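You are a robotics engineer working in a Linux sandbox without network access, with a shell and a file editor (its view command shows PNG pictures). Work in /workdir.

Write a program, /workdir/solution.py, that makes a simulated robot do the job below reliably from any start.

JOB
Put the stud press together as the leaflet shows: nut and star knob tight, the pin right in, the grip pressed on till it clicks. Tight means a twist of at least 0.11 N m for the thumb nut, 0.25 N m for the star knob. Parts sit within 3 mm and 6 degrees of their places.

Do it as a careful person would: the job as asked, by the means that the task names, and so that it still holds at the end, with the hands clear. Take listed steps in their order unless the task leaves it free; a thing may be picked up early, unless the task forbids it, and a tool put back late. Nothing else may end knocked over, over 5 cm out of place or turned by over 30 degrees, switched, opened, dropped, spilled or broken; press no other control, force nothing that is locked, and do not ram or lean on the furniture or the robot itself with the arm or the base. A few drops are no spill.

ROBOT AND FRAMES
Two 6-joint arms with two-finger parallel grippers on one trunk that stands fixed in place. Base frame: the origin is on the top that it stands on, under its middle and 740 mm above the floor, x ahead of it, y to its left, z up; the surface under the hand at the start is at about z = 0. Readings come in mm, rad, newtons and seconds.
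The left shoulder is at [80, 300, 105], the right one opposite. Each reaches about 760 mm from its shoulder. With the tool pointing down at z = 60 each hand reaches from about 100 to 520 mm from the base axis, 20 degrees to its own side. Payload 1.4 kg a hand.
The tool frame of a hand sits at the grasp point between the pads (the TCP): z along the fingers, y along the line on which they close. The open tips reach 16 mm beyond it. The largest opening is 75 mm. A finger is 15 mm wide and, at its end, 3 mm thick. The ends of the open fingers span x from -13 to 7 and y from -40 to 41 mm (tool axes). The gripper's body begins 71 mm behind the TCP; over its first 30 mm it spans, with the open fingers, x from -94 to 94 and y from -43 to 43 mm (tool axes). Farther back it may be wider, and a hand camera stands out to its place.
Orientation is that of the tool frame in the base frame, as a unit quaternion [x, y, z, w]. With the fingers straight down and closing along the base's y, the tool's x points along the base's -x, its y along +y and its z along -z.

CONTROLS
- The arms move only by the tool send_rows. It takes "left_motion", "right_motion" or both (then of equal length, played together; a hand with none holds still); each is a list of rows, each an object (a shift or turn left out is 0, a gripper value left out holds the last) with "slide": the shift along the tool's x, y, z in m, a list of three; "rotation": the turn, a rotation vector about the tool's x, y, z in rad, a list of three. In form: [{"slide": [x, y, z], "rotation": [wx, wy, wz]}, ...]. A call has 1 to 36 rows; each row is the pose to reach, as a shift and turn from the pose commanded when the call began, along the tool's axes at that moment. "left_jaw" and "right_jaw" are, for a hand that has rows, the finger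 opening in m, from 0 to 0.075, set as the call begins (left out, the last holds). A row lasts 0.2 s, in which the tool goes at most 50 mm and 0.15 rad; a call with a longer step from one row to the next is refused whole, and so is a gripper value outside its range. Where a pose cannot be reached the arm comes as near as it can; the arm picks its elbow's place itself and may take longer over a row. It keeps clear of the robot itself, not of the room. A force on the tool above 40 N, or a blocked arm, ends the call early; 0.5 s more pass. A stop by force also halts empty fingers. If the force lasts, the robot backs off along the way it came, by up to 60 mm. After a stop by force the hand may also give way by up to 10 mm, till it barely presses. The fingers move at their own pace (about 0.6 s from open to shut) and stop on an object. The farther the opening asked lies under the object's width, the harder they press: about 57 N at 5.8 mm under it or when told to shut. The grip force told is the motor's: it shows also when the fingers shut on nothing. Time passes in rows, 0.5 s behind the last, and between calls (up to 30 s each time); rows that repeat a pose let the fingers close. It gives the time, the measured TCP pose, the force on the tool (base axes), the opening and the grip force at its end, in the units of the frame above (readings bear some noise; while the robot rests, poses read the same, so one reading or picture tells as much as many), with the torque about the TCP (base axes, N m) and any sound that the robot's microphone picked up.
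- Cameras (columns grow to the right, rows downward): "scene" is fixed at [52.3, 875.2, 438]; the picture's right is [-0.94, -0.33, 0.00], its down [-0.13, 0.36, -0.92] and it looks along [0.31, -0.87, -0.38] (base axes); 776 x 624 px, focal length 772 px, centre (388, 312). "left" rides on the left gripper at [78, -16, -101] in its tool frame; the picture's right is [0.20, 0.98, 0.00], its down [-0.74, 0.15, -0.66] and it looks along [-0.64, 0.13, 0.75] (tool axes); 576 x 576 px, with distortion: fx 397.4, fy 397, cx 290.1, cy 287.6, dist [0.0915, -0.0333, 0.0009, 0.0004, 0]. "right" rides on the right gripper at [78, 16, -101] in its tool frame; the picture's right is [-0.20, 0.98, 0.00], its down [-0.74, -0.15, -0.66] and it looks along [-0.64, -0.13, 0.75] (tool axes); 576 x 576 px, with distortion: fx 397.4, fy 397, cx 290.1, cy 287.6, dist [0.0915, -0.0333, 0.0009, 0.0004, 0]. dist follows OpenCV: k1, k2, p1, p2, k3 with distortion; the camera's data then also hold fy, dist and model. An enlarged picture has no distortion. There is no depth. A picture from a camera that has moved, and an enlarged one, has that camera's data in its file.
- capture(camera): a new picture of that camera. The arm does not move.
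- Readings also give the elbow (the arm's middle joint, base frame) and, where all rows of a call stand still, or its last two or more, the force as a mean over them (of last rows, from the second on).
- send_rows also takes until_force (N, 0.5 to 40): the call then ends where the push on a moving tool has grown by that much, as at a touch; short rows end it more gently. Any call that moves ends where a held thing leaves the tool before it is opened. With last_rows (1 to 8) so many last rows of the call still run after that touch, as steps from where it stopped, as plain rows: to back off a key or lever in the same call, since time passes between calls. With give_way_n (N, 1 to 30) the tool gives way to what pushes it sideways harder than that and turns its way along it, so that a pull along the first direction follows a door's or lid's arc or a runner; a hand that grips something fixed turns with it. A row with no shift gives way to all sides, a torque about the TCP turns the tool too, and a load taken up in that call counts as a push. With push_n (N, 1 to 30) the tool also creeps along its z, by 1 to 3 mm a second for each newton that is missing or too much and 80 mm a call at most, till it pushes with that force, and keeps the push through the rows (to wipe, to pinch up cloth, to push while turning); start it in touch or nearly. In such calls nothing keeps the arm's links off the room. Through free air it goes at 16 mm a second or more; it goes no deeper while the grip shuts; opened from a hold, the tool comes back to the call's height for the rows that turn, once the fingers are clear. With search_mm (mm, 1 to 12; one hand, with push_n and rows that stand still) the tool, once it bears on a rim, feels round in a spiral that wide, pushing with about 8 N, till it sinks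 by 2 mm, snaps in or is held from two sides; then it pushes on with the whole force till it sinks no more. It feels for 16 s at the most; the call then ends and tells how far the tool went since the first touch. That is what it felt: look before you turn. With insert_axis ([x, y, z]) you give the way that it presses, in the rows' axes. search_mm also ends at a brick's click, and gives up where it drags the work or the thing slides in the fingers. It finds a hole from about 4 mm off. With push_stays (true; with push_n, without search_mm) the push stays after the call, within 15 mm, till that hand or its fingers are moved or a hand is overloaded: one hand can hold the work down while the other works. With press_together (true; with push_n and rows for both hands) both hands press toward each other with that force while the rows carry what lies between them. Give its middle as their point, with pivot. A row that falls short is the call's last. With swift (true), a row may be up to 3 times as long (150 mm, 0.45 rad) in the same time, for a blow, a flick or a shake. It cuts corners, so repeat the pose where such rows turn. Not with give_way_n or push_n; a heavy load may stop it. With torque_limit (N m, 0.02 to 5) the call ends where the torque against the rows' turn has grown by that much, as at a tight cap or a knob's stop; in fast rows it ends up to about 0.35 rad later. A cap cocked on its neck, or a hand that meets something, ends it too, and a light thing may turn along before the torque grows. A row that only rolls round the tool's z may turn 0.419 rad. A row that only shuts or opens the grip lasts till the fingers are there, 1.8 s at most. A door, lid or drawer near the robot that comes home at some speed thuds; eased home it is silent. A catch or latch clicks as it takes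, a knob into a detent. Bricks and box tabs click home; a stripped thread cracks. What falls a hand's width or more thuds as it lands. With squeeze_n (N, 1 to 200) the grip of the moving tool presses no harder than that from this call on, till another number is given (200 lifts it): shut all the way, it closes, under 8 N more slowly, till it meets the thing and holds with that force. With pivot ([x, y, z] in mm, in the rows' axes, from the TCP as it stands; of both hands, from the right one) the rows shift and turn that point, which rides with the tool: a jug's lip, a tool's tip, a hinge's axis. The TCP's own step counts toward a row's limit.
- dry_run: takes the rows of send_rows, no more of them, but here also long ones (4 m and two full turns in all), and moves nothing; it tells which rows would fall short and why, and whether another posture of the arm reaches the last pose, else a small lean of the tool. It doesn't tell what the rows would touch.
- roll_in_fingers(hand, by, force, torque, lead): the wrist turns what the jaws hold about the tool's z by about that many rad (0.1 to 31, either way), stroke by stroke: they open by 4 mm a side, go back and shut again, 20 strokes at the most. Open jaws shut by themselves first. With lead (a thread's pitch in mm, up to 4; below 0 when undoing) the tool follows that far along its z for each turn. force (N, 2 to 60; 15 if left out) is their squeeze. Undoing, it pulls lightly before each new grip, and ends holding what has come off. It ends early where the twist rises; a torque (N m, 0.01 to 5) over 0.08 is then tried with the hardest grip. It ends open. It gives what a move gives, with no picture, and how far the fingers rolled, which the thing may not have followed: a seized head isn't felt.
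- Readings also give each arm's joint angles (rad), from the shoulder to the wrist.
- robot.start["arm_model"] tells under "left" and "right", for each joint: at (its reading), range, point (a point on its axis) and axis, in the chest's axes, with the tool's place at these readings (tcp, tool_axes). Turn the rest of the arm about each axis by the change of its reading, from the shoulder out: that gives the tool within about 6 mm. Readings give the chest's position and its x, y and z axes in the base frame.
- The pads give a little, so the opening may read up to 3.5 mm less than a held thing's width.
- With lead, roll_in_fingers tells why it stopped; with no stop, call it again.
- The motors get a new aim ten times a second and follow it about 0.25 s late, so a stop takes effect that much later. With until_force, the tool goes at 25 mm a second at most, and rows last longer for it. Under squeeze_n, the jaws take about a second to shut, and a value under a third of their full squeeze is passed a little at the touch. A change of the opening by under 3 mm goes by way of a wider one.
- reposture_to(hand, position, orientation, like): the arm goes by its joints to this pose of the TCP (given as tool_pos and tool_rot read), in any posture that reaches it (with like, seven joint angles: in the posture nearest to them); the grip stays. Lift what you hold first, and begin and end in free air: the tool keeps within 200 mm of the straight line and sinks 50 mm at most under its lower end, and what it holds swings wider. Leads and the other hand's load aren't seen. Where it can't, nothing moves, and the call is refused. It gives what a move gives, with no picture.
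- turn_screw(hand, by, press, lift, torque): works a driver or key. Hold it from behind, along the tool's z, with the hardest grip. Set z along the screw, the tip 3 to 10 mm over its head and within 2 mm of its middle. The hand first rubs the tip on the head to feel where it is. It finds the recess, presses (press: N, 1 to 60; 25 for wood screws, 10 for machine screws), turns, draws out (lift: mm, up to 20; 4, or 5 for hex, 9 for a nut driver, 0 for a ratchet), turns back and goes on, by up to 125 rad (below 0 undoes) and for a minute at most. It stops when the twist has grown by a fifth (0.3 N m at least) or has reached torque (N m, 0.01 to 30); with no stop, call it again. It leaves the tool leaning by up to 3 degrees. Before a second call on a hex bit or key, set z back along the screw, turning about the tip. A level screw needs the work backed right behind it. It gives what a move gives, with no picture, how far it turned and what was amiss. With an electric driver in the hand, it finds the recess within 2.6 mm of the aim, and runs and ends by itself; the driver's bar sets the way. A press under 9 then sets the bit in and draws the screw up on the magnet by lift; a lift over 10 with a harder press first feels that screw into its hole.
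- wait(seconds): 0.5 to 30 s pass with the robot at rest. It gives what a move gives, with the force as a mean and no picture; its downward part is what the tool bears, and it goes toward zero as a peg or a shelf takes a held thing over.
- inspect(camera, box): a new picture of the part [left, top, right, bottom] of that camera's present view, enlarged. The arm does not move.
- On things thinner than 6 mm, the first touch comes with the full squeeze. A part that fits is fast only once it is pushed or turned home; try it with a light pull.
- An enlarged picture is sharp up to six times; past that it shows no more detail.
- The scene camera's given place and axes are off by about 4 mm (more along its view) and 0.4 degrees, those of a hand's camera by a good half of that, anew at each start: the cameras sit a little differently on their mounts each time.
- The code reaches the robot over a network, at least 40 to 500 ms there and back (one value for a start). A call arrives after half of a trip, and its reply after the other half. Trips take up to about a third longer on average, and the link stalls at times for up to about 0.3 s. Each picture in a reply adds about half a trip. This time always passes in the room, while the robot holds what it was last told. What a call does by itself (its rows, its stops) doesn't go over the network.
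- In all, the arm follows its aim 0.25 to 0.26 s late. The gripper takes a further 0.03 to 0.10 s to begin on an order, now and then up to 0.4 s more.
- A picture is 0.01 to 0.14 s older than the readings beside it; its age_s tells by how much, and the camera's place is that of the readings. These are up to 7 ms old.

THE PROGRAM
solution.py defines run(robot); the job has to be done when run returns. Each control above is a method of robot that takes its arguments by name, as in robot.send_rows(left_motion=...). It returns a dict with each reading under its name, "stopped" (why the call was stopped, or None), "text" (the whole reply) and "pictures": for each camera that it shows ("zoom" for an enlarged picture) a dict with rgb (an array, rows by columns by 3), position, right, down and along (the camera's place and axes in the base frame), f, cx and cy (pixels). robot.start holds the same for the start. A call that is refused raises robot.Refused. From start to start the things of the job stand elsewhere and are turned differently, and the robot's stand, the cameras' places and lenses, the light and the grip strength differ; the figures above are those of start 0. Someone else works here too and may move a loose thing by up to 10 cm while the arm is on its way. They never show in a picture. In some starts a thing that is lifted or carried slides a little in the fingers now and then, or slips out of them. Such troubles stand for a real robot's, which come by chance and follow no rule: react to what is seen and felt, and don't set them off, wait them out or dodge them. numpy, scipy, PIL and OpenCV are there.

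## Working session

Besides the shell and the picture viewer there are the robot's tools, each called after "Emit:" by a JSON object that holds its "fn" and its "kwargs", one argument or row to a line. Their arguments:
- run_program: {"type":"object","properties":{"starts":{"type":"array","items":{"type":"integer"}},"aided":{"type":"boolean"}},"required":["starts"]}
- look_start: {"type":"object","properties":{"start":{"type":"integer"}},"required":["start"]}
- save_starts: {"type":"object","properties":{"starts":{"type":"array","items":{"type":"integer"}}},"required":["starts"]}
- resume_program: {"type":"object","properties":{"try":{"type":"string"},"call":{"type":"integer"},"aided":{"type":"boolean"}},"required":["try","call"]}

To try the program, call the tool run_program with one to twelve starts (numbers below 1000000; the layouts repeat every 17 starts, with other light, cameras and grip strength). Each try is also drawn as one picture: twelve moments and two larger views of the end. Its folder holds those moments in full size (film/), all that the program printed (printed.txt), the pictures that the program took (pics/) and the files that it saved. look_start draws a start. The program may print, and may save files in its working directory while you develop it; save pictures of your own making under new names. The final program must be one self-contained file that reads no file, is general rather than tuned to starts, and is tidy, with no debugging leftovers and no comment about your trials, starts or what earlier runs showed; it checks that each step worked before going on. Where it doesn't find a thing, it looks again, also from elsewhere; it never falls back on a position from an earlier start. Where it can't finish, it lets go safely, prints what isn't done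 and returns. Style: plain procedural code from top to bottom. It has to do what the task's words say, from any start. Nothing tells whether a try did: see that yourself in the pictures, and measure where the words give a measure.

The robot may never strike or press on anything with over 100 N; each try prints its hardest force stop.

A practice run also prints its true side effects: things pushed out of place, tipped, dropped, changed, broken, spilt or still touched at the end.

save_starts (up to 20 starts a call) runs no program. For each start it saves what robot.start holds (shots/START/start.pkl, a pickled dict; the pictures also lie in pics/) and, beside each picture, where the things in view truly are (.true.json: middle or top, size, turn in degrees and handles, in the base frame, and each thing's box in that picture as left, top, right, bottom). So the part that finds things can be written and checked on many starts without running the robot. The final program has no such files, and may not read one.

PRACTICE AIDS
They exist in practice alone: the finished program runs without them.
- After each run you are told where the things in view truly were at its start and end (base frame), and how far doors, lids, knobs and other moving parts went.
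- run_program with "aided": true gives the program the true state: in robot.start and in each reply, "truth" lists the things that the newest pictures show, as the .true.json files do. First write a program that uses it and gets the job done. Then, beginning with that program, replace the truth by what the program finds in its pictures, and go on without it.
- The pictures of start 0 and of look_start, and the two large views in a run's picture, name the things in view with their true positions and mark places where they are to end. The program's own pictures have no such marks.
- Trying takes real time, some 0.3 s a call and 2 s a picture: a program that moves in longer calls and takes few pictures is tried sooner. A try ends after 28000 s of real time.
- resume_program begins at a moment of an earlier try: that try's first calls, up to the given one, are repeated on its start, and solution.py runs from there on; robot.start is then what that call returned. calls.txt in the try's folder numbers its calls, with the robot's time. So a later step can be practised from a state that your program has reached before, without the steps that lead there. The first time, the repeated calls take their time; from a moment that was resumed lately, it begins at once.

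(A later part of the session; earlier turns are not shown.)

```bash
cd /workdir && cat src/06_parts.py src/07_fitting.py src/08_travel.py
```

```text
# ---------------------------------------------------------------- the hands, the press and its parts
# The press's frame: on the bench under the column, x toward the die, z up.

BED, SHOULDER, HEAD_HEIGHT = 24.0, 104.0, 40.0
STUD_X, PIVOT_X, BORE_X, PIVOT_Z = 43.2, 52.2, 88.0, 83.2


def hand_shapes():
    """A finger with its pad in the plane y = 0, the gripper's body, and the camera on its stalk in its own frame."""
    tip = box((-3, 6), (0, 2.5), [16])
    knuckle = box((-26, 6.5), (0, 5.5), [-8])
    root = np.r_[box((-62, 7.5), (0, 19), [-41]), box((-62, 7.5), (0, 27), (-58, -64))]
    finger = [np.r_[tip, knuckle], np.r_[knuckle, root], box((-94, -62), (0, 27), (-64, -46))]
    body = [box((-94, 8), (-43, 43), (-84, -60)), lathe([(29, -84), (29, -197)], (-44, 0)),
            box((-94, -70), (-15, 15), (-110, -84))]
    camera = [box((-11, 11), (-11, 11), (-24, -2)), np.r_[box((-4, 4), [0], (-17, -9)), box((-4, 4), [85], (52, 64))]]

    def slack(centres):
        return np.minimum(1.2 + 0.085 * (16 - centres[:, 2]), 8.0)

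    return {"finger": new_shape(finger, slack=slack),
            "thumb": new_shape([piece * [1, -1, 1] for piece in finger], slack=slack),
            "palm": new_shape(body, spacing=4.0, slack=slack),
            "camera": new_shape(camera, spacing=4.0, slack=lambda centres: np.full(len(centres), 7.0))}


def star_lobes():
    lobe = np.r_[[(0, 0), (10.35, -7.52)], arc((15.4, 0), 4.5, -68, 68, 8), [(10.35, 7.52)]]
    return [apply(turn(Z, 72 * DEG * k), prism(lobe, 13.2, 24.5)) for k in range(5)]


def press_shapes():
    bed = np.r_[arc((-28, 28), 12, 87, 180, 8), arc((-28, -28), 12, 180, 273, 8),
                arc((94, -3.1), 30.2, -87, 0, 9), arc((94, 3.1), 30.2, 0, 87, 9)]
    beam = np.r_[arc((-15.6, 12), 6, 90, 180, 5), arc((-15.6, -12), 6, 180, 270, 5), arc((BORE_X, 0), 18, -90, 90, 16)]
    cheek = np.r_[[(PIVOT_X - 15.7, 39.2), (PIVOT_X + 15.7, 39.2)], arc((PIVOT_X, PIVOT_Z), 12.6, 0, 180, 16)]
    bar = np.r_[arc((0, 0), 10.8, 90, 270, 16), [(119.5, -6.6), (119.5, 6.8)]]
    square = 10.8 * np.array([(1, 1), (1, -1), (-1, -1), (-1, 1)])
    return {
        "base": new_shape(
            [prism(bed, 0, 23.3), box((-16.3, 16.3), (-15.7, 15.7), (23.3, 103.8)),
             box((-9.8, 9.8), (-9.8, 9.8), (103.8, 143.2)), lathe([(3.9, 143.2), (3.9, 153.8), (2.9, 154.8)]),
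             lathe([(2.9, 23.3), (2.9, 36.2), (2.1, 37)], (STUD_X, 0)),
             box((-60, -40), (-11.8, 11.8), (0, 6.2)), box((122, 143.8), (-11.8, 11.8), (0, 6.2)),
             box((28, 57), (13.7, 15.7), (23.3, 25.9)), box((28, 57), (-15.7, -13.7), (23.3, 25.9))],
            [rim(arc((BORE_X, 0), 5.5), 23.4, 1)], 2.5),
        "die": new_shape([lathe([(4.3, 0), (5, 0.8), (5, 10)]), lathe([(10, 10), (10, 20.9), (8.8, 22)])],
                         [rim(arc((0, 0), 6.5), 22, 1)]),
        "guide": new_shape([box((-17.8, 18.2), (-12.9, 12.9), (0, 3.8)), box((18.2, 21.9), (-25.9, 25.9), (0, 20))],
                           [rim(arc((0, 0), 3.7), 3.8, 1), rim(arc((0, 0), 3.7), 0, -1)]),
        "nut": new_shape([lathe([(5.9, 0), (5.9, 14)]), lathe([(10.2, 14), (10.2, 24)])],
                         [rim(arc((0, 0), 3), 24, 1), rim(arc((0, 0), 3), 0, -1)]),
        "head": new_shape(
            [prism(beam, 0.4, 39.2), prism(cheek, 4.8, 12.3, 1), prism(cheek, -12.3, -4.8, 1)],
            [rim(outline, level, facing) for level, facing in ((0.3, -1), (39.7, 1))
             for outline in (arc((BORE_X, 0), 6.6), square)]
            + [rim(arc((PIVOT_X, PIVOT_Z), 4.4), 12.3 * side, side, 1) for side in (1, -1)], 2.0),
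        "knob": new_shape([lathe([(12.9, 0), (12.9, 8)]), lathe([(9, 8), (9, 13.2)])] + star_lobes()),
        "spring": new_shape([lathe([(9.2, 0.4), (9.2, 25.6)])],
                            [rim(arc((0, 0), 7.3), 25.6, 1), rim(arc((0, 0), 7.3), 0.4, -1)]),
        "ram": new_shape([lathe([(5, 0), (5.95, 1), (5.95, 100)]), lathe([(11.4, 100), (11.4, 107), (10.5, 108)])]),
        "lever": new_shape(
            [prism(bar, -3.8, 3.8, 1), prism([(20.5, -9), (32.2, -15.8), (40, -15.8), (52, -8.7)], -3.8, 3.8, 1),
             lathe([(8.9, 119.5), (8.9, 124.5)], axis=0), lathe([(5.95, 124.5), (5.95, 158), (4.5, 160)], axis=0)],
            [rim(arc((0, 0), 4.4), 3.8 * side, side, 1) for side in (1, -1)], 2.0),
        "pin": new_shape([lathe([(3, 0), (3.95, 1.5), (3.95, 31)]), lathe([(7.5, 31), (7.5, 42), (6.5, 43)])]),
        "grip": new_shape([lathe([(10.7, 0), (10.7, 75), (8.5, 79), (5, 80)])], [rim(arc((0, 0), 6.2), 0, -1)]),
        "block": new_shape([box((-68, 68), (-25, 25), (0, 35.8))], spacing=3.0),
        "rest": new_shape([box((-24, 24), (-8.5, 3), (0, 4))]
                          + [box((24 * side, 40 * side), ys, zs) for side in (1, -1)
                             for ys, zs in (((-45, 46), (0, 11.7)), ((15.5, 18.5), (11.7, 16.5)), ((44, 47), (11.7, 16.5)))],
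                          spacing=2.5),
    }


UNSEEN, BENCH, GREY, RED, WOOD, BRASS, BLUE = range(7)
ROUND = 24

# Each thing's colour, how many turns about its z leave it the same, and how high its holder may lift it.
THINGS = {"base": (RED, 1, 0), "head": (RED, 1, 0), "block": (WOOD, 2, 0), "rest": (WOOD, 1, 0),
          "lever": (GREY, 1, 9), "grip": (GREY, ROUND, 11.5), "ram": (GREY, ROUND, 4), "knob": (GREY, 5, 0),
          "guide": (GREY, 1, 0), "spring": (BLUE, ROUND, 0), "nut": (BRASS, ROUND, 0), "die": (BRASS, ROUND, 26),
          "pin": (BRASS, ROUND, 6)}

# Where a part may be pinched: the point between the pads, the line on which they close, its width there, a cost.
PINCHES = {
    "die": [((0, 0, 17), X, 20, 0), ((0, 0, 4.5), X, 10, 3)],
    "guide": [((20, 0, 13), X, 4, 0), ((20, 0, 12), Y, 52, 0.6)],
    "nut": [((0, 0, 19), X, 20.4, 0), ((0, 0, 5.5), X, 12, 3)],
    "head": [((50, 0, 72), Y, 24.6, 0), ((47, 0, 24), Y, 36, 0.5), ((20, 0, 20), Z, 40, 2)],
    "knob": [((1.4, 0, 19), X, 37, 0), ((0, 0, 4), X, 26, 3)],
    "spring": [((0, 0, 16), X, 18.4, 0)],
    "ram": [((0, 0, 104), X, 22.8, 0), ((0, 0, 60), X, 12, 0)],
    "lever": [((x, 0, 0), Y, 8, abs(x - 80) / 40) for x in (25, 65, 85, 105)]
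             + [((x, 0, 0), Z, 21.6 - x / 14.5, abs(x - 70) / 40) for x in (64, 76, 100)],
    "pin": [((0, 0, 37.5), X, 15, 0), ((0, 0, 14), X, 8, 1)],
    "grip": [((0, 0, z), X, 21.4, abs(z - 44) / 40) for z in (18, 40, 48, 62)],
}

# Where on the pad, in the tool's frame, a pinch may lie; near the tip it holds less steadily.
PAD_SPOTS = [((0, 0, 10.5), 0.7), ((-3, 0, 4.5), 0.2), ((-7, 0, -2), 0.0)]


def upright(down):
    """The turn that brings a direction to point straight down."""
    axis = np.cross(down, -Z)
    return pose(axes=rot(unit(axis if norm(axis) > 1e-6 else X) * angle_between(down, -Z)))


def resting_poses(shape, symmetry):
    """The ways in which a shape can lie on a level surface, its middle over the origin."""
    planes, found = new_solid(shape.corners).planes, []
    for *down, offset in planes[np.argsort(planes[:, 2])]:
        down = np.array(down)
        height = -offset - down @ shape.middle
        steady = np.max(planes[:, :3] @ (shape.middle + height * down) + planes[:, 3]) < 0.002
        alike = apply(turn(Z, np.arange(symmetry) * 2 * np.pi / symmetry), down)
        if steady and all(angle_between(alike, -place[2, :3]).min() > 12 * DEG for place in found):
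            found.append(pose(Z * height) @ upright(down) @ pose(-shape.middle))
    return found


def possible_grasps(shapes, name):
    """All the ways to hold a part: its poses in the tool's frame, with the width between the pads and a cost."""
    found = []
    for point, closing, width, cost in PINCHES.get(name, []):
        for spot, extra in PAD_SPOTS:
            for side in (1,) if THINGS[name][1] == ROUND else (1, -1):
                for angle in np.arange(0, 360, 15) * DEG:
                    grasp = pose(spot) @ turn(Y, angle) @ turn(X, np.pi / 2) @ upright(side * closing) @ pose(-np.array(point))
                    points = apply(grasp, shapes[name].skin[::3])
                    if (distance_to(shapes["palm"].solids, points, 6.0).min() > 5 and distance_to(
                            shapes["finger"].solids, np.c_[points[:, 0], abs(points[:, 1]) - width / 2 - 1, points[:, 2]], 1.0).min() > 0):
                        found.append((grasp, width, cost + extra))
    return Record(**{key: np.array([row[k] for row in found]) for k, key in enumerate(("poses", "widths", "costs"))})


def new_thing(shapes, name):
    shape, (colour, symmetry, lift) = shapes[name], THINGS[name]
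    rests = resting_poses(shape, symmetry)
    return Record(name=name, shape=shape, colour=colour, lift=lift, pose=None, fitted=False,
                  grasps=possible_grasps(shapes, name),
                  turns=turn(Z, np.arange(symmetry) * 2 * np.pi / symmetry),
                  rests=rests[:1] if name in ("base", "block", "rest") else rests)
# ---------------------------------------------------------------- fitting shapes to pictures

def shading(view):
    """The picture in a form in which steps of brightness and of colour count alike."""
    if getattr(view, "shades", None) is None:
        logs = np.log(cv2.GaussianBlur(view.rgb.astype(np.float32), (0, 0), 0.9) + 14)
        view.shades = logs + 0.8 * (logs - logs.mean(axis=2, keepdims=True))
    return view.shades


def unblocked(view, points, screens, border=3):
    """Which points lie in the picture and behind none of the screens, given as (shape, pose)."""
    eye, pixels = view.pose[:3, 3], project(view, points)
    free = ((points - eye) @ view.pose[:3, 2] > 20) & (pixels > border).all(axis=1)
    free &= (pixels < np.array(view.rgb.shape[1::-1]) - 1 - border).all(axis=1)
    ways = unit(points - eye)
    for shape, place in screens:
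        near = free & (norm(np.cross(apply(place, shape.bounds.mean(axis=0)) - eye, ways)) < shape.radius)
        if near.any():
            back = inverse(place)
            free[near] = ~hidden(shape.solids, apply(back, eye), apply(back, points[near]))
    return free


def seen_edges(view, shape, place, screens):
    """The rows of the shape's edge points that the view shows, and which of them are on its outline."""
    eye = apply(inverse(place), view.pose[:3, 3])
    toward = eye - shape.edges[:, :3]
    one, two = [np.sum(toward * shape.edges[:, k:k + 3], axis=1) > 0 for k in (6, 9)]
    rows = np.flatnonzero((one != two) | (one & shape.sharp))
    rows = rows[unblocked(view, apply(place, shape.edges[rows, :3]), [(shape, place), *screens])]
    return shape.edges[rows], (one != two)[rows]


def edge_scan(view, shape, place, screens, reach):
    """How strongly the picture changes across each of the shape's edges, up to so many mm to either side."""
    edges, outline = seen_edges(view, shape, place, screens)
    if len(edges) < 8:
        return None
    points = apply(place, edges[:, :3])
    pixels = project(view, points)
    along = project(view, points + 0.1 * edges[:, 3:6] @ place[:3, :3].T) - pixels
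    scale = view.focal[0] / np.median(norm(points - view.pose[:3, 3]))
    weight = edges[:, 12] * norm(along) / (0.1 * scale) * np.where(outline, 1.0, 0.6)
    along = unit(along)
    across = along[:, ::-1] * [-1, 1]
    stride = max(1.0, reach * scale / 25)
    offsets = stride * np.arange(-int(reach * scale / stride) - 4, int(reach * scale / stride) + 5)
    shades = shading(view) if stride < 1.5 else cv2.GaussianBlur(shading(view), (0, 0), 0.6 * stride)
    spots = pixels[:, None] + across[:, None] * offsets[:, None]
    limit = np.array(view.rgb.shape[1::-1]) - 1
    strips = np.array([sample(shades, np.clip(spots + side * stride * along[:, None], 0, limit))
                       for side in (-3, -1.5, 0, 1.5, 3)])
    mean = strips.mean(axis=0)
    change = norm(mean[:, 2:] - mean[:, :-2]) - 0.35 * norm(strips[3] - strips[1])[:, 1:-1]
    change = np.maximum(change, 0)
    before, middle, after = change[:, :-2], change[:, 1:-1], change[:, 2:]
    peak = (middle >= before) & (middle > after)
    offsets = offsets[2:-2] + stride * np.where(peak, 0.5 * (before - after) / np.minimum(before + after - 2 * middle, -1e-6), 0)
    floor = 0.035 + 2 * np.percentile(change, 35)
    strength = peak * middle ** 3 / (middle ** 3 + floor ** 3) * (0.6 + 0.4 * np.minimum(middle / 0.4, 1))
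    return Record(view=view, points=edges[:, :3], pixels=pixels, across=across, offsets=offsets / scale,
                  strength=strength, weight=weight, scale=scale, outline=outline)


def edge_travel(scan, places):
    """How many mm each scanned point has gone across its edge when the shape takes these poses."""
    return np.sum((project(scan.view, apply(places, scan.points)) - scan.pixels) * scan.across, axis=-1) / scan.scale


def fit_shape(shape, place, sights, spread, reaches=(4.0, 1.5, 0.8), prior=None):
    """Moves a shape till its edges lie on those in the pictures.

    sights are (view, screens); spread's columns are the steps (see nudged) by which the pose may well be off from
    the prior one.
    """
    prior = place if prior is None else prior
    state = np.linalg.lstsq(spread, difference(place, prior), rcond=None)[0]
    for reach in reaches:
        scans = [scan for view, screens in sights if (scan := edge_scan(view, shape, place, screens, reach))]
        for width in reach * np.array([0.7, 0.6, 0.5, 0.4, 0.32, 0.25]):
            trials = nudged(prior, (state + np.r_[[0 * state], 1e-3 * np.eye(len(state))]) @ spread.T)
            stiffness, pull = np.eye(len(state)), -state
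            for scan in scans:
                travel = edge_travel(scan, trials)
                slopes, misses = (travel[1:] - travel[0]) * 1e3, scan.offsets - travel[0][:, None]
                blur = max(width, 0.9 / scan.scale)
                odds = scan.strength * np.exp(-0.5 * (misses / blur) ** 2)
                total = odds.sum(axis=1)
                weight = scan.weight * total / (total + 0.15) / (blur ** 2 + 0.05)
                stiffness = stiffness + (slopes * weight) @ slopes.T
                pull = pull + (slopes * weight) @ ((odds * misses).sum(axis=1) / (total + 1e-9))
            state = state + np.linalg.solve(stiffness, pull)
        place = nudged(prior, spread @ state)
    return place


def edge_match(shape, place, sights):
    """The share of the shape's visible edges that the pictures bear out, and their length in mm."""
    borne, length = 0.0, 1e-6
    for view, screens in sights:
        if scan := edge_scan(view, shape, place, screens, 1.5):
            near = scan.strength * np.exp(-0.5 * (scan.offsets / max(0.45, 1.0 / scan.scale)) ** 2)
            borne, length = borne + near.max(axis=1) @ scan.weight, length + scan.weight.sum()
    return borne / length, length


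def loose(shift, twist, lift=None, tilt=None):
    """A spread: mm in the level, degrees about the vertical, mm up and degrees of tilt."""
    lift, tilt = shift if lift is None else lift, twist if tilt is None else tilt
    return np.diag([shift, shift, lift, tilt * DEG, tilt * DEG, twist * DEG])
# ---------------------------------------------------------------- keeping clear of things

PARK = np.array([0, -0.7, 1.66, 1.54, 0, 0])
JOINT_LEVER = np.array([400, 400, 300, 220, 170, 90])


def placed_balls(frames, balls):
    centres = apply(frames, balls[:, :3])
    return np.concatenate([centres, np.broadcast_to(balls[:, 3:], centres.shape[:-1] + (1,))], axis=-1)


def hand_pieces(cell, arm, tool, gap):
    """The hand as (shape, pose): its two fingers, its body and its camera."""
    half = np.multiply.outer(gap, Y / 2)
    return [(cell.shapes["finger"], tool @ pose(half)), (cell.shapes["thumb"], tool @ pose(-half)),
            (cell.shapes["palm"], tool), (cell.shapes["camera"], tool @ arm.mount)]


def arm_balls(cell, arm, joints, gap, load=None):
    """Balls that cover the forearm, the wrist, the hand and its load, (shape, grasp), for each row of joints."""
    tool, points = true_chain(arm, joints)
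    pieces = hand_pieces(cell, arm, tool, gap) + ([(load[0], tool @ load[1])] if load else [])
    elbow, wrist, centre = points[:, 1], points[:, 2], points[:, 3]
    outward = (tool[:, :3, :3] @ rot(-joints[:, 5:] * Z))[:, :, 0]
    links = [(elbow + (wrist - elbow) * share, 58 - 12 * share) for share in np.linspace(0, 1, 7)]
    links += [(centre - 35 * outward, 40), (centre - 62 * outward, 42), ((centre + wrist) / 2 - 45 * outward, 48)]
    links = np.stack([np.c_[place, np.full(len(joints), radius)] for place, radius in links], axis=1)
    return np.concatenate([placed_balls(frames, shape.balls) for shape, frames in pieces] + [links], axis=1)


def load_of(arm):
    return (arm.holds.shape, arm.grasp) if arm.holds else None


def standing_things(cell, without=()):
    """The things whose places are known and that no hand holds."""
    without = [*without, *(arm.holds.name for arm in cell.arms.values() if arm.holds)]
    return [thing for thing in cell.things.values() if thing.pose is not None and thing.name not in without]


def new_space(points, balls):
    """Points and balls to keep clear of, the balls sorted by size."""
    sizes = np.digitize(balls[:, 3], [5, 12, 22, 38, 50])
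    return Record(tree=cKDTree(points),
                  balls=[(balls[sizes == size, 3].max(), cKDTree(balls[sizes == size, :3])) for size in np.unique(sizes)])


def surroundings(cell, arm, without=(), alone=False):
    """What an arm has to keep clear of; alone, the other arm is taken to be parked."""
    points = np.concatenate([cell.clutter] + [apply(thing.pose, thing.shape.skin) for thing in standing_things(cell, without)])
    other = cell.arms[OTHER[arm.name]]
    posts = [(0, 0, z, 45) for z in range(0, 800, 50)] + [(*other.foot[:2, 3], z, 65) for z in (30, 100)]
    posts += [(*arm.foot[:2, 3], z, 45) for z in (20, 60, 100)]
    balls = arm_balls(cell, other, (PARK if alone else other.joints)[None], other.gap, None if alone else load_of(other))
    return new_space(points, np.r_[balls[0], posts])


def ball_clearance(space, balls, reach=22.0):
    """For each row of balls, how far they all are from the bench and the surroundings, up to the reach."""
    radii = balls[0, :, 3]
    result = np.minimum((balls[..., 2] - radii).min(axis=1), reach)
    for low, high in ((20, 60), (8, 20), (0, 8)):
        rows, columns = np.nonzero((result > -8)[:, None] & (radii > low) & (radii <= high))
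        away = space.tree.query(balls[rows, columns, :3], distance_upper_bound=high + reach)[0]
        for radius, tree in space.balls:
            away = np.minimum(away, tree.query(balls[rows, columns, :3], distance_upper_bound=radius + high + reach)[0] - radius)
        np.minimum.at(result, rows, away - radii[columns])
    return result


def clearance(cell, space, arm, joints, gap, load=None):
    """For each row of joints, how far the arm is from the surroundings, and its hand from its own upper arm."""
    joints = np.atleast_2d(joints)
    balls, points = arm_balls(cell, arm, joints, gap, load), true_chain(arm, joints)[1]
    upper, ways = unit(points[:, 1:2] - points[:, :1]), balls[:, :-10, :3] - points[:, :1]
    ways = ways - upper * np.clip(np.sum(ways * upper, axis=-1, keepdims=True), 0, UPPER_ARM)
    return np.minimum(ball_clearance(space, balls), (norm(ways) - balls[:, :-10, 3]).min(axis=1) - 50)


def find_route(cell, arm, goal, gap):
    """Joint readings to go through to the goal, with room to spare wherever its ends allow; None if there are none."""
    space, load = surroundings(cell, arm), load_of(arm)
    ends = np.array([arm.joints, goal])
    at_ends, places = clearance(cell, space, arm, ends, gap, load), true_chain(arm, ends)[0][:, :3, 3]

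    def roomy(joints, margin):
        gone = cdist(true_chain(arm, joints)[0][:, :3, 3], places)
        wanted = np.minimum((at_ends - 1.5 + 0.12 * np.maximum(gone - 15, 0)).min(axis=1), margin)
        return clearance(cell, space, arm, joints, gap, load) > wanted

    def passable(a, b, margin):
        way = np.linspace(a, b, int(norm((b - a) * JOINT_LEVER) / 11) + 3)
        return roomy(way[1::6], margin).all() and roomy(way, margin).all()

    for count, scatter, margin in ((0, 0.0, 18), (70, 0.6, 18), (160, 1.2, 14), (240, 1.0, 9)):
        vias = ends[0] + (ends[1] - ends[0]) * np.clip(RANDOM.uniform(-0.5, 1.5, (count, 1)), 0, 1)
        vias += scatter * RANDOM.uniform(0.1, 1, (count, 1)) * RANDOM.normal(
            [0, -0.3, -0.1, 0.1, 0, 0], [0.15, 0.25, 0.3, 0.3, 0.3, 0.3], (count, 6))
        nodes = np.r_[ends, [PARK], np.clip(vias, JOINT_LOW + 0.03, JOINT_HIGH - 0.03)][:count + 2]
        nodes = nodes[roomy(nodes, margin)]
        lengths = cdist(nodes * JOINT_LEVER, nodes * JOINT_LEVER) + 40
        passed = np.zeros(lengths.shape, bool)
        for _ in range(3 * count + 1):
            before = dijkstra(lengths, indices=1, return_predecessors=True)[1]
            stops = [0]
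            while before[stops[-1]] >= 0:
                stops.append(before[stops[-1]])
            for a, b in zip(stops, stops[1:]):
                passed[a, b] = passed[a, b] or passable(nodes[a], nodes[b], margin)
                if not passed[a, b]:
                    lengths[a, b] = lengths[b, a] = 0
                    break
            else:
                if len(stops) > 1:
                    return nodes[stops[1:]]
                break
    return None


def travel(cell, arm, goal, gap=None):
    """Takes the arm to these joint readings by a clear way; an empty hand opens to the gap as it goes."""
    route = find_route(cell, arm, goal, max(arm.gap, gap or 0))
    if route is None:
        raise Trouble(f"the {arm.name} arm has no clear way")
    options = {} if gap is None or abs(gap - arm.gap) < 1.5 else {"jaw": gap}
    for corner in route:
        reply = follow(cell, arm, [corner], 25.0 if arm.holds else 38.0, **options)
        if reply["stopped"]:
            raise Trouble(f"the {arm.name} arm was stopped on its way: {reply['stopped']}")


def park(cell, arm):
    if norm(arm.joints - PARK) > 0.1:
        travel(cell, arm, PARK)
```

```bash
cd /workdir && cat src/09_finding.py src/10_looking.py src/11_planning.py w/devlog.py
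```

```text
# ---------------------------------------------------------------- finding things

GRID, SURE = 3.0, 0.65
WORKSPACE = np.array([[-60, -520, 0], [620, 560, 165]])


def colour_map(cell, view):
    """Which of the known colours each pixel has; what the hands hide is unseen."""
    if view.colours is not None:
        return view.colours
    tint = tints(view.rgb, 1.0)
    red, blue = np.moveaxis(tint[..., :2] - cell.bench[view.camera], -1, 0)
    hue, strength = np.arctan2(blue, red) / DEG, np.hypot(red, blue)
    dark = tint[..., 2] < np.median(np.r_[tint[strength < 0.06, 2], 4.7]) - 0.75
    colours = np.select([(strength < 0.09) & dark, strength < 0.09, abs(hue) > 150, hue > 92, hue > 28,
                         (hue > 0) | (red > 0.62) & (hue > -25), hue > -47], [UNSEEN, BENCH, UNSEEN, BLUE, GREY, RED, WOOD], BRASS)
    size = len(colours) // 8
    rays = sight_lines(view, np.indices((size, size)).T * 8 + 3.5)
    free = unblocked(view, apply(view.pose, 500 * rays), view.screens, -1).reshape(size, size).astype(np.uint8)
    view.colours = colours.astype(np.uint8) * np.kron(cv2.erode(free, np.ones((3, 3))), np.ones((8, 8), np.uint8))
    return view.colours


def count_colours(views, maps, points):
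    """For each point, how many views show each colour in its direction."""
    counts = np.zeros((len(points), 7), np.uint8)
    for view, colours in zip(views, maps):
        local = (points - view.pose[:3, 3]) @ view.pose[:3, :3]
        ahead = np.flatnonzero(np.maximum(abs(local[:, 0]), abs(local[:, 1])) < 0.72 * local[:, 2])
        column, row = np.clip(np.rint(project(view, points[ahead])).astype(int), -1, len(colours)).T + 1
        counts[ahead, np.pad(colours, 1)[row, column]] += 1
    return counts


def colour_volume(cell, views, region):
    """For each cell of a region, the share of the views that show each colour there."""
    maps = [colour_map(cell, view) for view in views]
    plain = [cv2.erode((colours == BENCH).astype(np.uint8), np.ones((11, 11))) for colours in maps]
    size = np.ceil((region[1] - region[0]) / (3 * GRID)).astype(int)
    coarse = region[0] + (np.indices(size).reshape(3, -1).T + 0.5) * 3 * GRID
    doubtful = (count_colours(views, plain, coarse)[:, BENCH] < 4) & count_colours(views, maps, coarse)[:, GREY:].any(axis=1)
    cells = np.argwhere(np.kron(doubtful.reshape(size), np.ones((3, 3, 3), bool)))
    counts = count_colours(views, maps, region[0] + (cells + 0.5) * GRID)
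    shares = np.zeros((7, *3 * size), np.float16)
    shares[BENCH] = 1
    shares[:, *cells.T] = counts.T / (counts[:, BENCH:].sum(axis=1) + 1.0)
    return Record(corner=region[0], shares=shares)


def values_at(volume, field, points):
    cells = np.clip((points - volume.corner) / GRID, 0, np.array(field.shape) - 1).astype(int)
    return field[cells[..., 0], cells[..., 1], cells[..., 2]]


def unexplained(things, points, margin):
    """Which points lie farther than the margin from all of these things."""
    free = np.ones(len(points), bool)
    for thing in things:
        free &= distance_to(thing.shape.solids, apply(inverse(thing.pose), points), margin) >= margin
    return free


def colour_field(cell, volume, thing):
    """High where the volume holds something of the thing's colour that is neither bulky nor another known thing."""
    shares = volume.shares
    doubt = {RED: 5.0, WOOD: 4.0, GREY: 1.5}.get(thing.colour, 1.0)
    field = np.maximum(shares[thing.colour].astype(np.float32) - doubt * shares[BENCH], -0.2)
    if thing.colour == GREY:
        bulky = (shares[BENCH, :, :, 0] < 0.1) & (ndimage.uniform_filter(shares[RED, :, :, 0].astype(float), 15) < 0.55)
        bulky = ndimage.binary_opening(ndimage.binary_closing(bulky, iterations=2), np.ones((19, 19)))
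        field[ndimage.binary_dilation(bulky, iterations=4)] *= 0.3
    cells = np.argwhere(field > 0)
    taken = ~unexplained(standing_things(cell, [thing.name]), volume.corner + (cells + 0.5) * GRID, 2.0)
    field[*cells[taken].T] = 0
    return field


def likely_poses(volume, field, thing, lifts, count):
    """The poses in which the thing best fills its colour's field and leaves it empty all round, with their scores."""
    shape = thing.shape

    def score(places, points=250):
        core, halo = [apply(places, cloud[:points]) for cloud in (shape.core, shape.halo)]
        around = np.maximum(values_at(volume, field, halo), 0) * (halo[..., 2] > 0)
        return values_at(volume, field, core).mean(axis=1) - 0.9 * around.mean(axis=1)

    step, trials = 2 if shape.radius > 35 else 1, []
    for rest in [shifted(rest, Z * lift) for rest in thing.rests for lift in lifts]:
        low, high = np.percentile(apply(rest, shape.core)[:, 2] - volume.corner[2], [10, 95]) // GRID
        layer = field[:, :, int(low):int(high) + 1].max(axis=2, initial=0) > 0.25
        layer = ndimage.maximum_filter(ndimage.minimum_filter(layer, 2), 4)
        spots = volume.corner[:2] + (step * np.argwhere(layer[::step, ::step]) + 0.5) * GRID
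        span = 2 * np.pi / (len(thing.turns) if abs(rest[2, 2]) > 0.99 else 1)
        for yaw in np.arange(0, span - 0.01, min(0.35, 9 / shape.radius)):
            places = pose(np.c_[spots, np.zeros(len(spots))]) @ (turn(Z, yaw) @ rest)
            trials.append(places[np.argsort(-score(places, 30))[:max(12, int(100 / span))]])
    trials, found = np.concatenate(trials), []
    trials = trials[np.argsort(-score(trials))]
    while len(trials) and len(found) < count:
        best = trials[0]
        axis = Z if len(thing.turns) > 1 else X
        apart = norm(apply(trials, shape.middle) - apply(best, shape.middle))
        alike = apart < 6 + 0.15 * shape.radius
        alike &= (angle_between(trials[:, :3, :3] @ axis, best[:3, :3] @ axis) < 0.5) & (trials[:, 2, :3] @ best[2, :3] > 0.95)
        crowded = sum(norm(apply(place, shape.middle) - apply(best, shape.middle)) < shape.radius for _, place in found) > 3
        trials = trials[~alike & ~(crowded & (apart < shape.radius))]
        for scatter in (3.0, 2.0, 1.0):
            steps = RANDOM.normal(size=(80, 6)) * scatter * np.array([1, 1, 0, 0, 0, 1.3 / shape.radius])
            places = np.r_[[best], nudged(best @ pose(shape.middle), steps) @ pose(-shape.middle)]
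            best = places[score(places).argmax()]
        found.append((score(best[None])[0], best))
    return found


def sights_of(cell, thing, views):
    """Each view with what may hide the thing in it."""
    others = [(other.shape, other.pose) for other in standing_things(cell, [thing.name])]
    return [(view, view.screens + others) for view in views]


def fit_resting(thing, place, sights, reaches):
    """Fits a thing as lying level and, if that leaves doubt, as lying anyhow. Gives the match and the pose."""
    level = fit_shape(thing.shape, place, sights, loose(4, 8, 0.3, 0.03), reaches)
    match = edge_match(thing.shape, level, sights)[0]
    if len(thing.rests) > 1 and 0.2 < match < 0.6:
        tilted = fit_shape(thing.shape, level, sights, loose(4, 8), reaches)
        return max((match, level), (edge_match(thing.shape, tilted, sights)[0] - 0.04, tilted), key=lambda pair: pair[0])
    return match, level


def colour_match(cell, thing, place, sights):
    """How much more the pictures show the thing's colour on it than round it."""
    on, around = [0.0], [0.0]
    surface, halo = apply(place, thing.shape.skin[::len(thing.shape.skin) // 150]), apply(place, thing.shape.halo[:200])
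    for view, screens in sights:
        behind = halo + 60 * unit(halo - view.pose[:3, 3])
        for found, points in ((on, surface), (around, behind)):
            points = points[unblocked(view, points, [(thing.shape, place), *screens])]
            colours = colour_map(cell, view)[*np.rint(project(view, points)).astype(int).T[::-1]]
            found += list(colours[colours != UNSEEN] == thing.colour)
    return np.mean(on) - np.mean(around)


def judge(cell, thing, place, views, reach):
    """Fits a thing near a guessed pose in the views that show it best. Gives how sure the find is, and the pose."""
    points = apply(place, thing.shape.skin[::len(thing.shape.skin) // 30])
    worth = [(unblocked(view, points, screens).mean() * view.focal[0] / norm(view.pose[:3, 3] - points[0]), k)
             for k, (view, screens) in enumerate(sights_of(cell, thing, views))]
    sights = sights_of(cell, thing, [views[k] for _, k in sorted(worth)[-6:]])
    match, place = fit_resting(thing, place, sights, (reach, reach / 2, 1.5))
    return match + 0.4 * min(colour_match(cell, thing, place, sights), 0.6), place


def holder_seats(cell, thing):
    """The poses that a part has in the block or on the rest."""
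    block, rest = cell.things["block"].pose, cell.things["rest"].pose
    if thing.name in ("die", "ram", "pin") and block is not None:
        return [block @ pose([x, 0, thing.lift]) for x in ([0] if thing.name == "ram" else [-45, 45])]
    if thing.name == "lever" and rest is not None:
        return [rest @ pose([-65, -27.5, 15.7]) @ turn(X, np.pi / 2)]
    if thing.name == "grip" and rest is not None:
        return [rest @ pose([-40 * way, 32, 22.3]) @ turn(Y, way * np.pi / 2) for way in (1, -1)]
    return []


def best_find(cell, thing, views, volume, levels):
    """How sure the best find of a thing is, and its pose. Its holder is looked at first, and counts for more."""
    reach = 8.0 if thing.shape.radius > 60 else 4.0
    seated = [judge(cell, thing, seat, views, reach) for seat in holder_seats(cell, thing)
              if unexplained([other for other in standing_things(cell, [thing.name]) if len(other.rests) > 1],
                             apply(seat, thing.shape.core), 0.1).mean() > 0.8]
    finds = [(0.0, None)] + [(sure + 0.15, place) for sure, place in seated]
    if max(sure for sure, _ in finds) < SURE:
        guesses = likely_poses(volume, colour_field(cell, volume, thing), thing, {*levels, thing.lift}, 14)
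        for filling, place in sorted(guesses, key=lambda guess: -guess[0]):
            if filling > max(0.08, (0.5 if max(sure for sure, _ in finds) < 0.74 else 0.95) * guesses[0][0]):
                finds.append(judge(cell, thing, place, views, reach))
    log('hunt', thing.name, *[(round(float(r[0]), 2), *apply(r[1], thing.shape.middle).astype(int).tolist(), round(float(r[1][2, 2]), 1)) for r in sorted(finds[1:], key=lambda r: -r[0])[:3]])  #DEV
    return max(finds, key=lambda find: find[0])


def hunt(cell, views, region, levels):
    """Looks in the views for the things whose places are not known, on surfaces of these heights; sure finds first."""
    volume = colour_volume(cell, views, region)
    for least in (SURE, 0.5):
        for thing in cell.things.values():
            if thing.pose is None:
                sure, place = best_find(cell, thing, views, volume, levels)
                thing.pose = place if sure > (least if len(thing.rests) > 1 else 0.5) else None
    return volume


def note_clutter(cell, volume):
    """Keeps, as points, whatever stands on the bench and is not one of the known things.

    What is tall is a leaflet that leans away from the robot, or the robot itself.
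    """
    solid = ndimage.binary_opening(volume.shares[BENCH] < 0.08, np.ones((3, 3, 1)))
    cells = np.argwhere(solid)
    solid[*cells[~unexplained(standing_things(cell), volume.corner + (cells + 0.5) * GRID, 22.0)].T] = False
    solid = np.logical_and.accumulate(ndimage.binary_opening(solid, np.ones((5, 5, 1))), axis=2)
    solid = np.pad(solid, ((0, 0), (0, 0), (0, 38)), "edge")
    for level in range(13, solid.shape[2]):
        solid[:, :, level] &= np.roll(solid[:, :, 0], (level - 13) // 3, axis=0)
    solid[:int((150 - volume.corner[0]) / GRID), :, 8:] = False
    cells = np.argwhere(solid & ~ndimage.binary_erosion(solid, border_value=1))[::2]
    cell.clutter = volume.corner + (cells + 0.5) * GRID
# ---------------------------------------------------------------- looking

# Postures of the left arm, in degrees, that look over its half of the bench from high above anything on it.
SURVEY = np.array([
    (17, -52, 101, 95, 27, -49), (46, 2, 85, 84, 46, -111), (26, -8, 87, 97, 34, -113), (-29, 26, 59, 87, 56, -96),
    (-43, -14, 93, 95, 48, -49), (-41, 4, 79, 94, 54, -5), (-57, -13, 80, 97, 9, -45), (-36, -23, 92, 97, -18, -110),
    (-6, -17, 84, 97, -5, -112), (-50, -6, 99, 29, 14, -113), (-45, 34, 22, 94, 12, -45), (-47, 7, 66, 96, -19, 21),
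    (-74, 4, 82, 97, -46, 100), (-46, 33, 27, 97, -6, 101), (-16, 5, 68, 97, -1, 110), (28, -27, 93, 97, 6, 104),
    (-14, -25, 102, 86, -31, 109), (-91, -44, 102, 92, -24, 93)]) * DEG


def look(cell, arm, points=None):
    """A picture from a hand's camera; with points, enlarged round them."""
    if points is None:
        picture = cell.robot.capture(camera=arm.name)["pictures"][arm.name]
    else:
        lens = cell.lenses[arm.name]
        lens.pose = camera_pose(arm, arm.joints)
        pixels, size = project(lens, points), lens.rgb.shape[0]
        half = np.clip(np.ptp(pixels, axis=0).max() / 2 + 18, size / 12, size / 2)
        middle = np.clip((pixels.min(axis=0) + pixels.max(axis=0)) / 2, half, size - half)
        corners = [int(round(v)) for v in (*(middle - half), *(middle + half))]
        picture = cell.robot.inspect(camera=arm.name, box=corners)["pictures"]["zoom"]
    view = hand_view(arm, picture)
    arm.joints, arm.tool = view.joints, true_chain(arm, view.joints)[0]
    if arm.holds:
        arm.holds.pose = arm.tool @ arm.grasp
    other = cell.arms[OTHER[arm.name]]
    view.screens = hand_pieces(cell, arm, arm.tool, arm.gap)[:3] + hand_pieces(cell, other, other.tool, other.gap)
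    return view


def viewpoint(cell, arm, points, screens, dislike):
    """Joint readings from which a hand's camera sees the points, or None. dislike rates the directions to the camera."""
    count, middle = 20000, points.mean(axis=0)
    away = RANDOM.uniform(175, 330, count) + 2 * norm(points - middle).max()
    spots = apply(arm.mount, unit(RANDOM.uniform([-0.3, -0.45, 1], [0.3, -0.3, 1], (count, 3))) * away[:, None])
    axes = Rotation.random(count, RANDOM).as_matrix()
    tools = pose(middle - (axes @ spots[..., None])[..., 0], axes)
    joints = joints_for(arm, tools)
    costs = dislike(unit((tools @ arm.mount)[:, :3, 3] - middle)) + away / 500 + norm((joints - arm.joints) * JOINT_LEVER) / 2500
    order = [k for k in np.argsort(costs) if joint_room(joints[k]) > 0.08]
    space, lens, other = surroundings(cell, arm), cell.lenses[arm.name], cell.arms[OTHER[arm.name]]
    links = arm_balls(cell, other, other.joints[None], other.gap)[0, -10:]
    screens, best = screens + hand_pieces(cell, other, other.tool, other.gap), (np.inf, None)
    for k in order[:700]:
        if costs[k] > best[0]:
            break
        if clearance(cell, space, arm, joints[k], arm.gap, load_of(arm))[0] < 20:
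            continue
        lens.pose = tools[k] @ arm.mount
        if (cdist(np.linspace(lens.pose[:3, 3], middle, 12), links[:, :3]) > links[:, 3]).all():
            seen = unblocked(lens, points, screens + hand_pieces(cell, arm, tools[k], arm.gap)[:3]).mean()
            if seen > 0.15 and costs[k] + 2 * (1 - seen) < best[0]:
                best = (costs[k] + 2 * (1 - seen), joints[k])
    return best[1]


def unlike(views, place):
    """A rating of directions that favours looking at a place from another side than these views did."""
    taken = [unit(view.pose[:3, 3] - place) for view in views]
    return lambda ways: sum(1.5 * (ways @ way) ** 2 for way in taken) + abs(ways[:, 2] - 0.6)


def nearer_first(cell, place):
    return sorted(cell.arms.values(), key=lambda arm: norm(arm.foot[:3, 3] - place))


def look_round(cell, points, count, screens, enlarge=True, dislike=None):
    """Up to so many pictures of the points from different sides, by whichever free hand can take them."""
    views, middle = [], points.mean(axis=0)
    for arm in nearer_first(cell, middle):
        while len(views) < count and not arm.holds:
            joints = viewpoint(cell, arm, points, screens, dislike if dislike and not views else unlike(views, middle))
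            if joints is None:
                break
            travel(cell, arm, joints)
            views.append(look(cell, arm, points if enlarge else None))
    return views


def screens_for(cell, thing):
    return [(other.shape, other.pose) for other in standing_things(cell, [thing.name])]


def sample_points(thing, place):
    """A few points on a thing's upper surfaces."""
    points = apply(place, thing.shape.skin[::len(thing.shape.skin) // 60])
    return points[points[:, 2] > np.percentile(points[:, 2], 35)]


def survey(cell):
    """Pictures of the whole bench from both hands."""
    views = []
    for arm in cell.arms.values():
        side = SIDE[arm.name]
        for joints in SURVEY * [side, 1, 1, 1, side, side]:
            if not arm.holds and clearance(cell, surroundings(cell, arm), arm, joints, arm.gap)[0] > 18:
                travel(cell, arm, joints, 4.0)
                views.append(look(cell, arm))
        park(cell, arm)
    return views
# ---------------------------------------------------------------- the steps, and choosing grasps for them

LEVER_SEAT = pose([PIVOT_X, 0, SHOULDER + PIVOT_Z]) @ turn(Y, -10.5 * DEG)


def new_step(title, seat, way, depth):
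    """A part's place in the press, the way out of it, and how far along that way it first meets the press."""
    return Record(title=title, seat=seat, way=way, depth=depth)


STEPS = {
    "die": new_step("the lower die in the base", pose([BORE_X, 0, BED - 10]), Z, 10),
    "guide": new_step("the edge guide on its stud", pose([STUD_X, 0, BED]), Z, 13),
    "nut": new_step("the thumb nut tight", pose([STUD_X, 0, BED + 4]), Z, 9),
    "head": new_step("the head on the column", pose([0, 0, SHOULDER]), Z, 39.5),
    "knob": new_step("the star knob tight", pose([0, 0, SHOULDER + HEAD_HEIGHT]), Z, 11),
    "spring": new_step("the spring over the bore", pose([BORE_X, 0, SHOULDER + HEAD_HEIGHT]), Z, 0),
    "ram": new_step("the ram through the spring", pose([BORE_X, 0, SHOULDER + HEAD_HEIGHT - 74]), Z, 100),
    "lever": new_step("the lever in its fork", LEVER_SEAT, Z, 24),
    "pin": new_step("the pin right in", pose([PIVOT_X, 18.5, SHOULDER + PIVOT_Z]) @ turn(X, np.pi / 2), -Y, 31),
    "grip": new_step("the grip clicked on", LEVER_SEAT @ pose([124.5, 0, 0]) @ turn(Y, np.pi / 2), LEVER_SEAT[:3, 0], 35.5),
}
HOVER, BACK, SPARE = 16.0, 36.0, 14.0


def seat_of(cell, thing):
    """A part's place and the way out of it, in the base frame."""
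    press, step = cell.things["base"].pose, STEPS[thing.name]
    return press @ step.seat, press[:3, :3] @ step.way


def lift_for(cell, thing):
    """The shift that frees a lying part of its holder and its neighbours."""
    low, block = apply(thing.pose, thing.shape.corners)[:, 2].min(), cell.things["block"].pose
    by_block = block is not None and norm((block - thing.pose)[:2, 3]) < 90
    return Z * (50 - low if by_block else 30)


def handling_costs(cell, arm, space, tools, widths, lead):
    """What it costs to take or leave a part with each of these tool poses; infinite where it can't be done.

    The open hand comes and goes along its own axis, the shut one along the lead.
    """
    flat, gaps = tools.reshape(-1, 4, 4), np.minimum(np.broadcast_to(widths, tools.shape[:-2]).ravel() + SPARE, 75)
    costs, left = np.full(len(flat), np.inf), np.flatnonzero(apply(flat, box((-94, 8), (-43, 43), [-70]))[..., 2].min(axis=1) > 8)
    room, free = np.full(len(flat), np.inf), np.full(len(flat), np.inf)
    stages = [flat, flat @ pose(-BACK * Z), shifted(flat, lead)]
    for stage in stages:
        room[left] = np.minimum(room[left], joint_room(joints_for(arm, stage[left])))
        left = left[room[left] > 0.07]
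    for stage, extra in zip(stages, (0, 2, 1)):
        for first in range(0, len(left), 500):
            rows = left[first:first + 500]
            free[rows] = np.minimum(free[rows], clearance(cell, space, arm, joints_for(arm, stage[rows]), gaps[rows]) - extra)
        left = left[free[left] > -0.3]
    costs[left] = 0.25 * np.maximum(6 - free[left], 0) + 5 * np.maximum(0.25 - room[left], 0)
    return costs.reshape(tools.shape[:-2])


def grasp_tools(thing, places, grasps):
    """Tool poses for each of the part's poses, each grasp and each of the turns that leave the part the same."""
    return places[:, None, None] @ thing.turns @ inverse(grasps.poses)[:, None]


def seat_costs(cell, arm, thing, grasps):
    """For each grasp and turn, the cost of fitting the part with it."""
    seat, way = seat_of(cell, thing)
    tools = grasp_tools(thing, seat[None], grasps)[0]
    space = surroundings(cell, arm, [thing.name], alone=True)
    costs = handling_costs(cell, arm, space, tools, grasps.widths[:, None], way * (STEPS[thing.name].depth + HOVER))
    return costs + grasps.costs[:, None] + 0.8 * angle_between(tools[..., :3, 2], -way) ** 2


def pick_costs(cell, arm, thing):
    """For each grasp and turn, the cost of picking the part up where it lies, and the tool poses."""
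    tools = grasp_tools(thing, thing.pose[None], thing.grasps)[0]
    space = surroundings(cell, arm, [thing.name], alone=True)
    costs = handling_costs(cell, arm, space, tools, thing.grasps.widths[:, None], lift_for(cell, thing))
    return costs + 4 * tools[..., 2, 1] ** 2 + 0.3 * angle_between(tools[..., :3, 2], -Z) ** 2, tools
import os as _os, time as _time, pickle as _pickle
np.set_printoptions(precision=2, suppress=True, linewidth=220)
_LOG = open('log.txt', 'w') if '/runs/' in _os.getcwd() else None
_T0 = _time.time()
def log(*a):
    a = [f'{x:.2f}' if isinstance(x, (float, np.floating)) else x for x in a]
    print(f'[{_time.time()-_T0:.0f}]', *a, file=_LOG, flush=True)
def overlay(view, items, screens=(), crop=None, size=480, col=(0,255,255)):
    im = view.rgb[..., ::-1].copy(); o=np.zeros(2); k=size/im.shape[0]
    if crop is not None:
        px=project(view,crop); h=np.ptp(px,axis=0).max()/2+10; c=(px.min(0)+px.max(0))/2; o=c-h; k=size/(2*h)
    else: o=o-.5+.5/k
    im=cv2.warpAffine(im,np.array([[k,0,-o[0]*k],[0,k,-o[1]*k]]),(size,size),flags=cv2.INTER_CUBIC)
    im=(255*(im/255)**.75).astype(np.uint8)
    for shape,place in items:
        e,out=seen_edges(view,shape,place,[s for s in list(screens)+list(items) if s[1] is not place])
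        for p in np.round((project(view,apply(place,e[:,:3]))-o)*k).astype(int):
            if 0<=p[0]<size and 0<=p[1]<size: im[p[1]:p[1]+2,p[0]:p[0]+2]=col
    return im[::-1,::-1].copy() if view.camera!='scene' else im
```

```bash
cd /workdir && cat w/exp_survey.py w/s1.py w/s3.py w/p1.py w/mont.py; ls runs; df -h . | tail -1
```

```text
SURVEY = np.array([(17, -52, 101, 95, 27, -49), (46, 2, 85, 84, 46, -111), (26, -8, 87, 99, 34, -115), (-29, 26, 59, 87, 56, -96), (-43, -14, 93, 95, 48, -49), (-41, 4, 79, 94, 54, -5), (-57, -13, 79, 100, 9, -45), (-36, -23, 91, 100, -18, -110), (-6, -17, 83, 100, -5, -112), (-50, -6, 99, 29, 14, -116), (-45, 34, 22, 94, 12, -45), (-47, 7, 66, 96, -19, 21), (-74, 4, 82, 99, -46, 100), (-46, 33, 26, 100, -6, 101), (-16, 5, 67, 100, -1, 110), (28, -27, 93, 97, 6, 104), (-14, -25, 102, 86, -31, 109), (-91, -44, 102, 92, -24, 93)])*DEG
def run(robot):
    S=robot.start
    cell=Record(robot=robot,arms={h:new_arm(S,h) for h in HANDS},bench={},seen=[],lenses={h:new_view(S['pictures'][h],h) for h in HANDS})
    take_readings(cell,S)
    truth={t['name']:t for t in S['truth']}
    for h in HANDS:
        a=cell.arms[h]; follow(cell,a,[np.array([0,-.2,1.26,1.6,0,0]),PARK],jaw=4)
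    views=[]
    for h in HANDS:
        a=cell.arms[h]; s=SIDE[h]
        for q in SURVEY*[s,1,1,1,s,s]:
            r=follow(cell,a,[q]); 
            if 'short' in r['text']: log(r['text'])
            r=robot.capture(camera=h); truth.update({t['name']:t for t in r.get('truth',[])})
            views.append(hand_view(a,r['pictures'][h])); log(h,(views[-1].joints-q)/DEG,(views[-1].joints-a.joints)/DEG)
        follow(cell,a,[PARK])
    log(calibrate(cell,views))
    sv=new_view(robot.capture(camera='scene')['pictures']['scene'],'scene')
    cell.robot=None
    _pickle.dump((cell,views,sv,truth),open('survey.pkl','wb'))
from lib import *
import pickle,glob,time,sys
from mont import mont
NAMES={'die':'lower die','guide':'edge guide','nut':'thumb nut','head':'press head','knob':'star knob','spring':'return spring','ram':'press ram','lever':'press lever','pin':'pivot pin','grip':'lever grip','block':'parts block','rest':'lever rest'}
def load(s): return pickle.load(open(sorted(glob.glob(f'/workdir/runs/*_start{s}/survey.pkl'))[-1],'rb'))
if __name__=='__main__':
    ims=[];z=[]
    for s in (0,2,3,4,6,7,8,10,12):
        cell,views,sv,truth=load(s); cell.shapes=hand_shapes() if s==0 else shp; shp=cell.shapes
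        y,x=np.meshgrid(np.arange(560,-500,-1.7),np.arange(640,-80,-1.7)); G=np.dstack([x,y,0*x+10]); best=np.full(x.shape,-1.);im=np.zeros(x.shape+(3,),np.uint8)
        for v in views:
            px=project(v,G); d=unit(v.pose[:3,3]-G)[...,2]; ok=(px>0).all(2)&(px[...,0]<575)&(px[...,1]<np.minimum(215+abs(px[...,0]-288)*1.1,400))&((G-v.pose[:3,3])@v.pose[:3,2]>0)
            k=ok&(d>best); best[k]=d[k]; im[k]=sample(v.rgb,px)[k][:,::-1]
        cv2.putText(im,str(s),(5,20),0,.7,(0,255,255),2); ims.append(im)
        if s in (2,8):
            c=np.array(truth['pivot pin']['centre']); print(truth['pivot pin'])
            vs=[v for v in views if (project(v,c)>20).all() and (project(v,c)<[556,260]).all()]; vs.sort(key=lambda v:norm(v.pose[:3,3]-c))
            z+=[overlay(v,[],crop=c+45*np.r_[np.eye(3),-np.eye(3)],size=300) for v in vs[:6]]
    mont(ims,'m.png',3); mont(z,'m2.png',6)
import os; os.environ['OPENBLAS_NUM_THREADS']='1'
from s1 import *
SH=pickle.load(open('SH.pkl','rb'))
for s in map(int,sys.argv[1:]):
    cell,views,sv,truth=load(s); cell.shapes=SH; cell.things={n:new_thing(SH,n) for n in THINGS}
    if s==0: print({n:(len(t.rests),len(t.grasps.costs)) for n,t in cell.things.items()})
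    for v in views: a=cell.arms[v.camera]; v.colours=None; v.screens=hand_pieces(cell,a,true_chain(a,v.joints)[0],v.gap)[:3]
    log('start',s); vol=hunt(cell,views,WORKSPACE,[0])
    note_clutter(cell,vol)
    d={n:apply(t.pose,t.shape.bounds.mean(0))-truth[NAMES[n]]['centre'] for n,t in cell.things.items() if n in NAMES and t.pose is not None}
    m=np.median(list(d.values()),axis=0); log('RESULT',s,m,len(cell.clutter),{n:(d[n]-m).round(1) if n in d else None for n in NAMES if n not in d or norm(d[n]-m)>4})
    pickle.dump(cell,open(f'cell{s}.pkl','wb'))
    im=np.dstack([vol.shares[GREY,:,:,0],vol.shares[BENCH,:,:,0]*.4,vol.shares[RED,:,:,0]]).astype(float); c=((cell.clutter-vol.corner)/GRID).astype(int); h=np.zeros(im.shape[:2]); np.maximum.at(h,(c[:,0],c[:,1]),c[:,2]+1); im[...,1]+=(h>0)*(.3+h/80)
    cv2.imwrite(f'v{s}.png',cv2.resize(np.clip(im[::-1,::-1]*255,0,255).astype(np.uint8),None,fx=1.7,fy=1.7))
import os; os.environ['OPENBLAS_NUM_THREADS']='1'
from s1 import *
for s in map(int,sys.argv[1:]):
    cell=pickle.load(open(f'cell{s}.pkl','rb')); print('layout',s); t0=time.time()
    for n in STEPS:
        t=cell.things[n]; out=[]
        for a in cell.arms.values():
            sc=seat_costs(cell,a,t,t.grasps); pc,_=pick_costs(cell,a,t); tot=sc.min(1)+pc.min(1); k=tot.argmin() if np.isfinite(tot.min()) else sc.min(1).argmin()
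            T=grasp_tools(t,seat_of(cell,t)[0][None],t.grasps)[0][k,sc[k].argmin()]
            out.append(f'{a.name[0]} {tot[k]:.1f} (pick {pc.min():.1f} seat {sc.min():.1f}) w{t.grasps.widths[k]:.0f} z{T[:3,2].round(1)}')
        print(' ',n,*out); t.pose=seat_of(cell,t)[0]
    print(time.time()-t0)
import sys, cv2, numpy as np
def mont(files, out, cols, scale=1.0):
    ims=[cv2.imread(f) if isinstance(f,str) else f for f in files]
    ims=[cv2.resize(i,None,fx=scale,fy=scale,interpolation=cv2.INTER_AREA) for i in ims]
    h=max(i.shape[0] for i in ims); w=max(i.shape[1] for i in ims)
    rows=(len(ims)+cols-1)//cols
    M=np.zeros((rows*h,cols*w,3),np.uint8)
    for k,i in enumerate(ims):
        M[(k//cols)*h:(k//cols)*h+i.shape[0],(k%cols)*w:(k%cols)*w+i.shape[1]]=i
        if isinstance(files[k],str):
            cv2.putText(M,files[k][-28:],((k%cols)*w+3,(k//cols)*h+12),0,0.42,(0,255,255),1)
    cv2.imwrite(out,M)
if __name__=='__main__':
    mont(sys.argv[4:],sys.argv[1],int(sys.argv[2]),float(sys.argv[3]))
002_start3
003_start1
004_start11
004_start5
004_start9
005_start11
006_start0
006_start10
006_start12
006_start2
006_start3
006_start4
006_start6
006_start7
006_start8
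/dev/vda        252G  3.4G   78G   5% /
```

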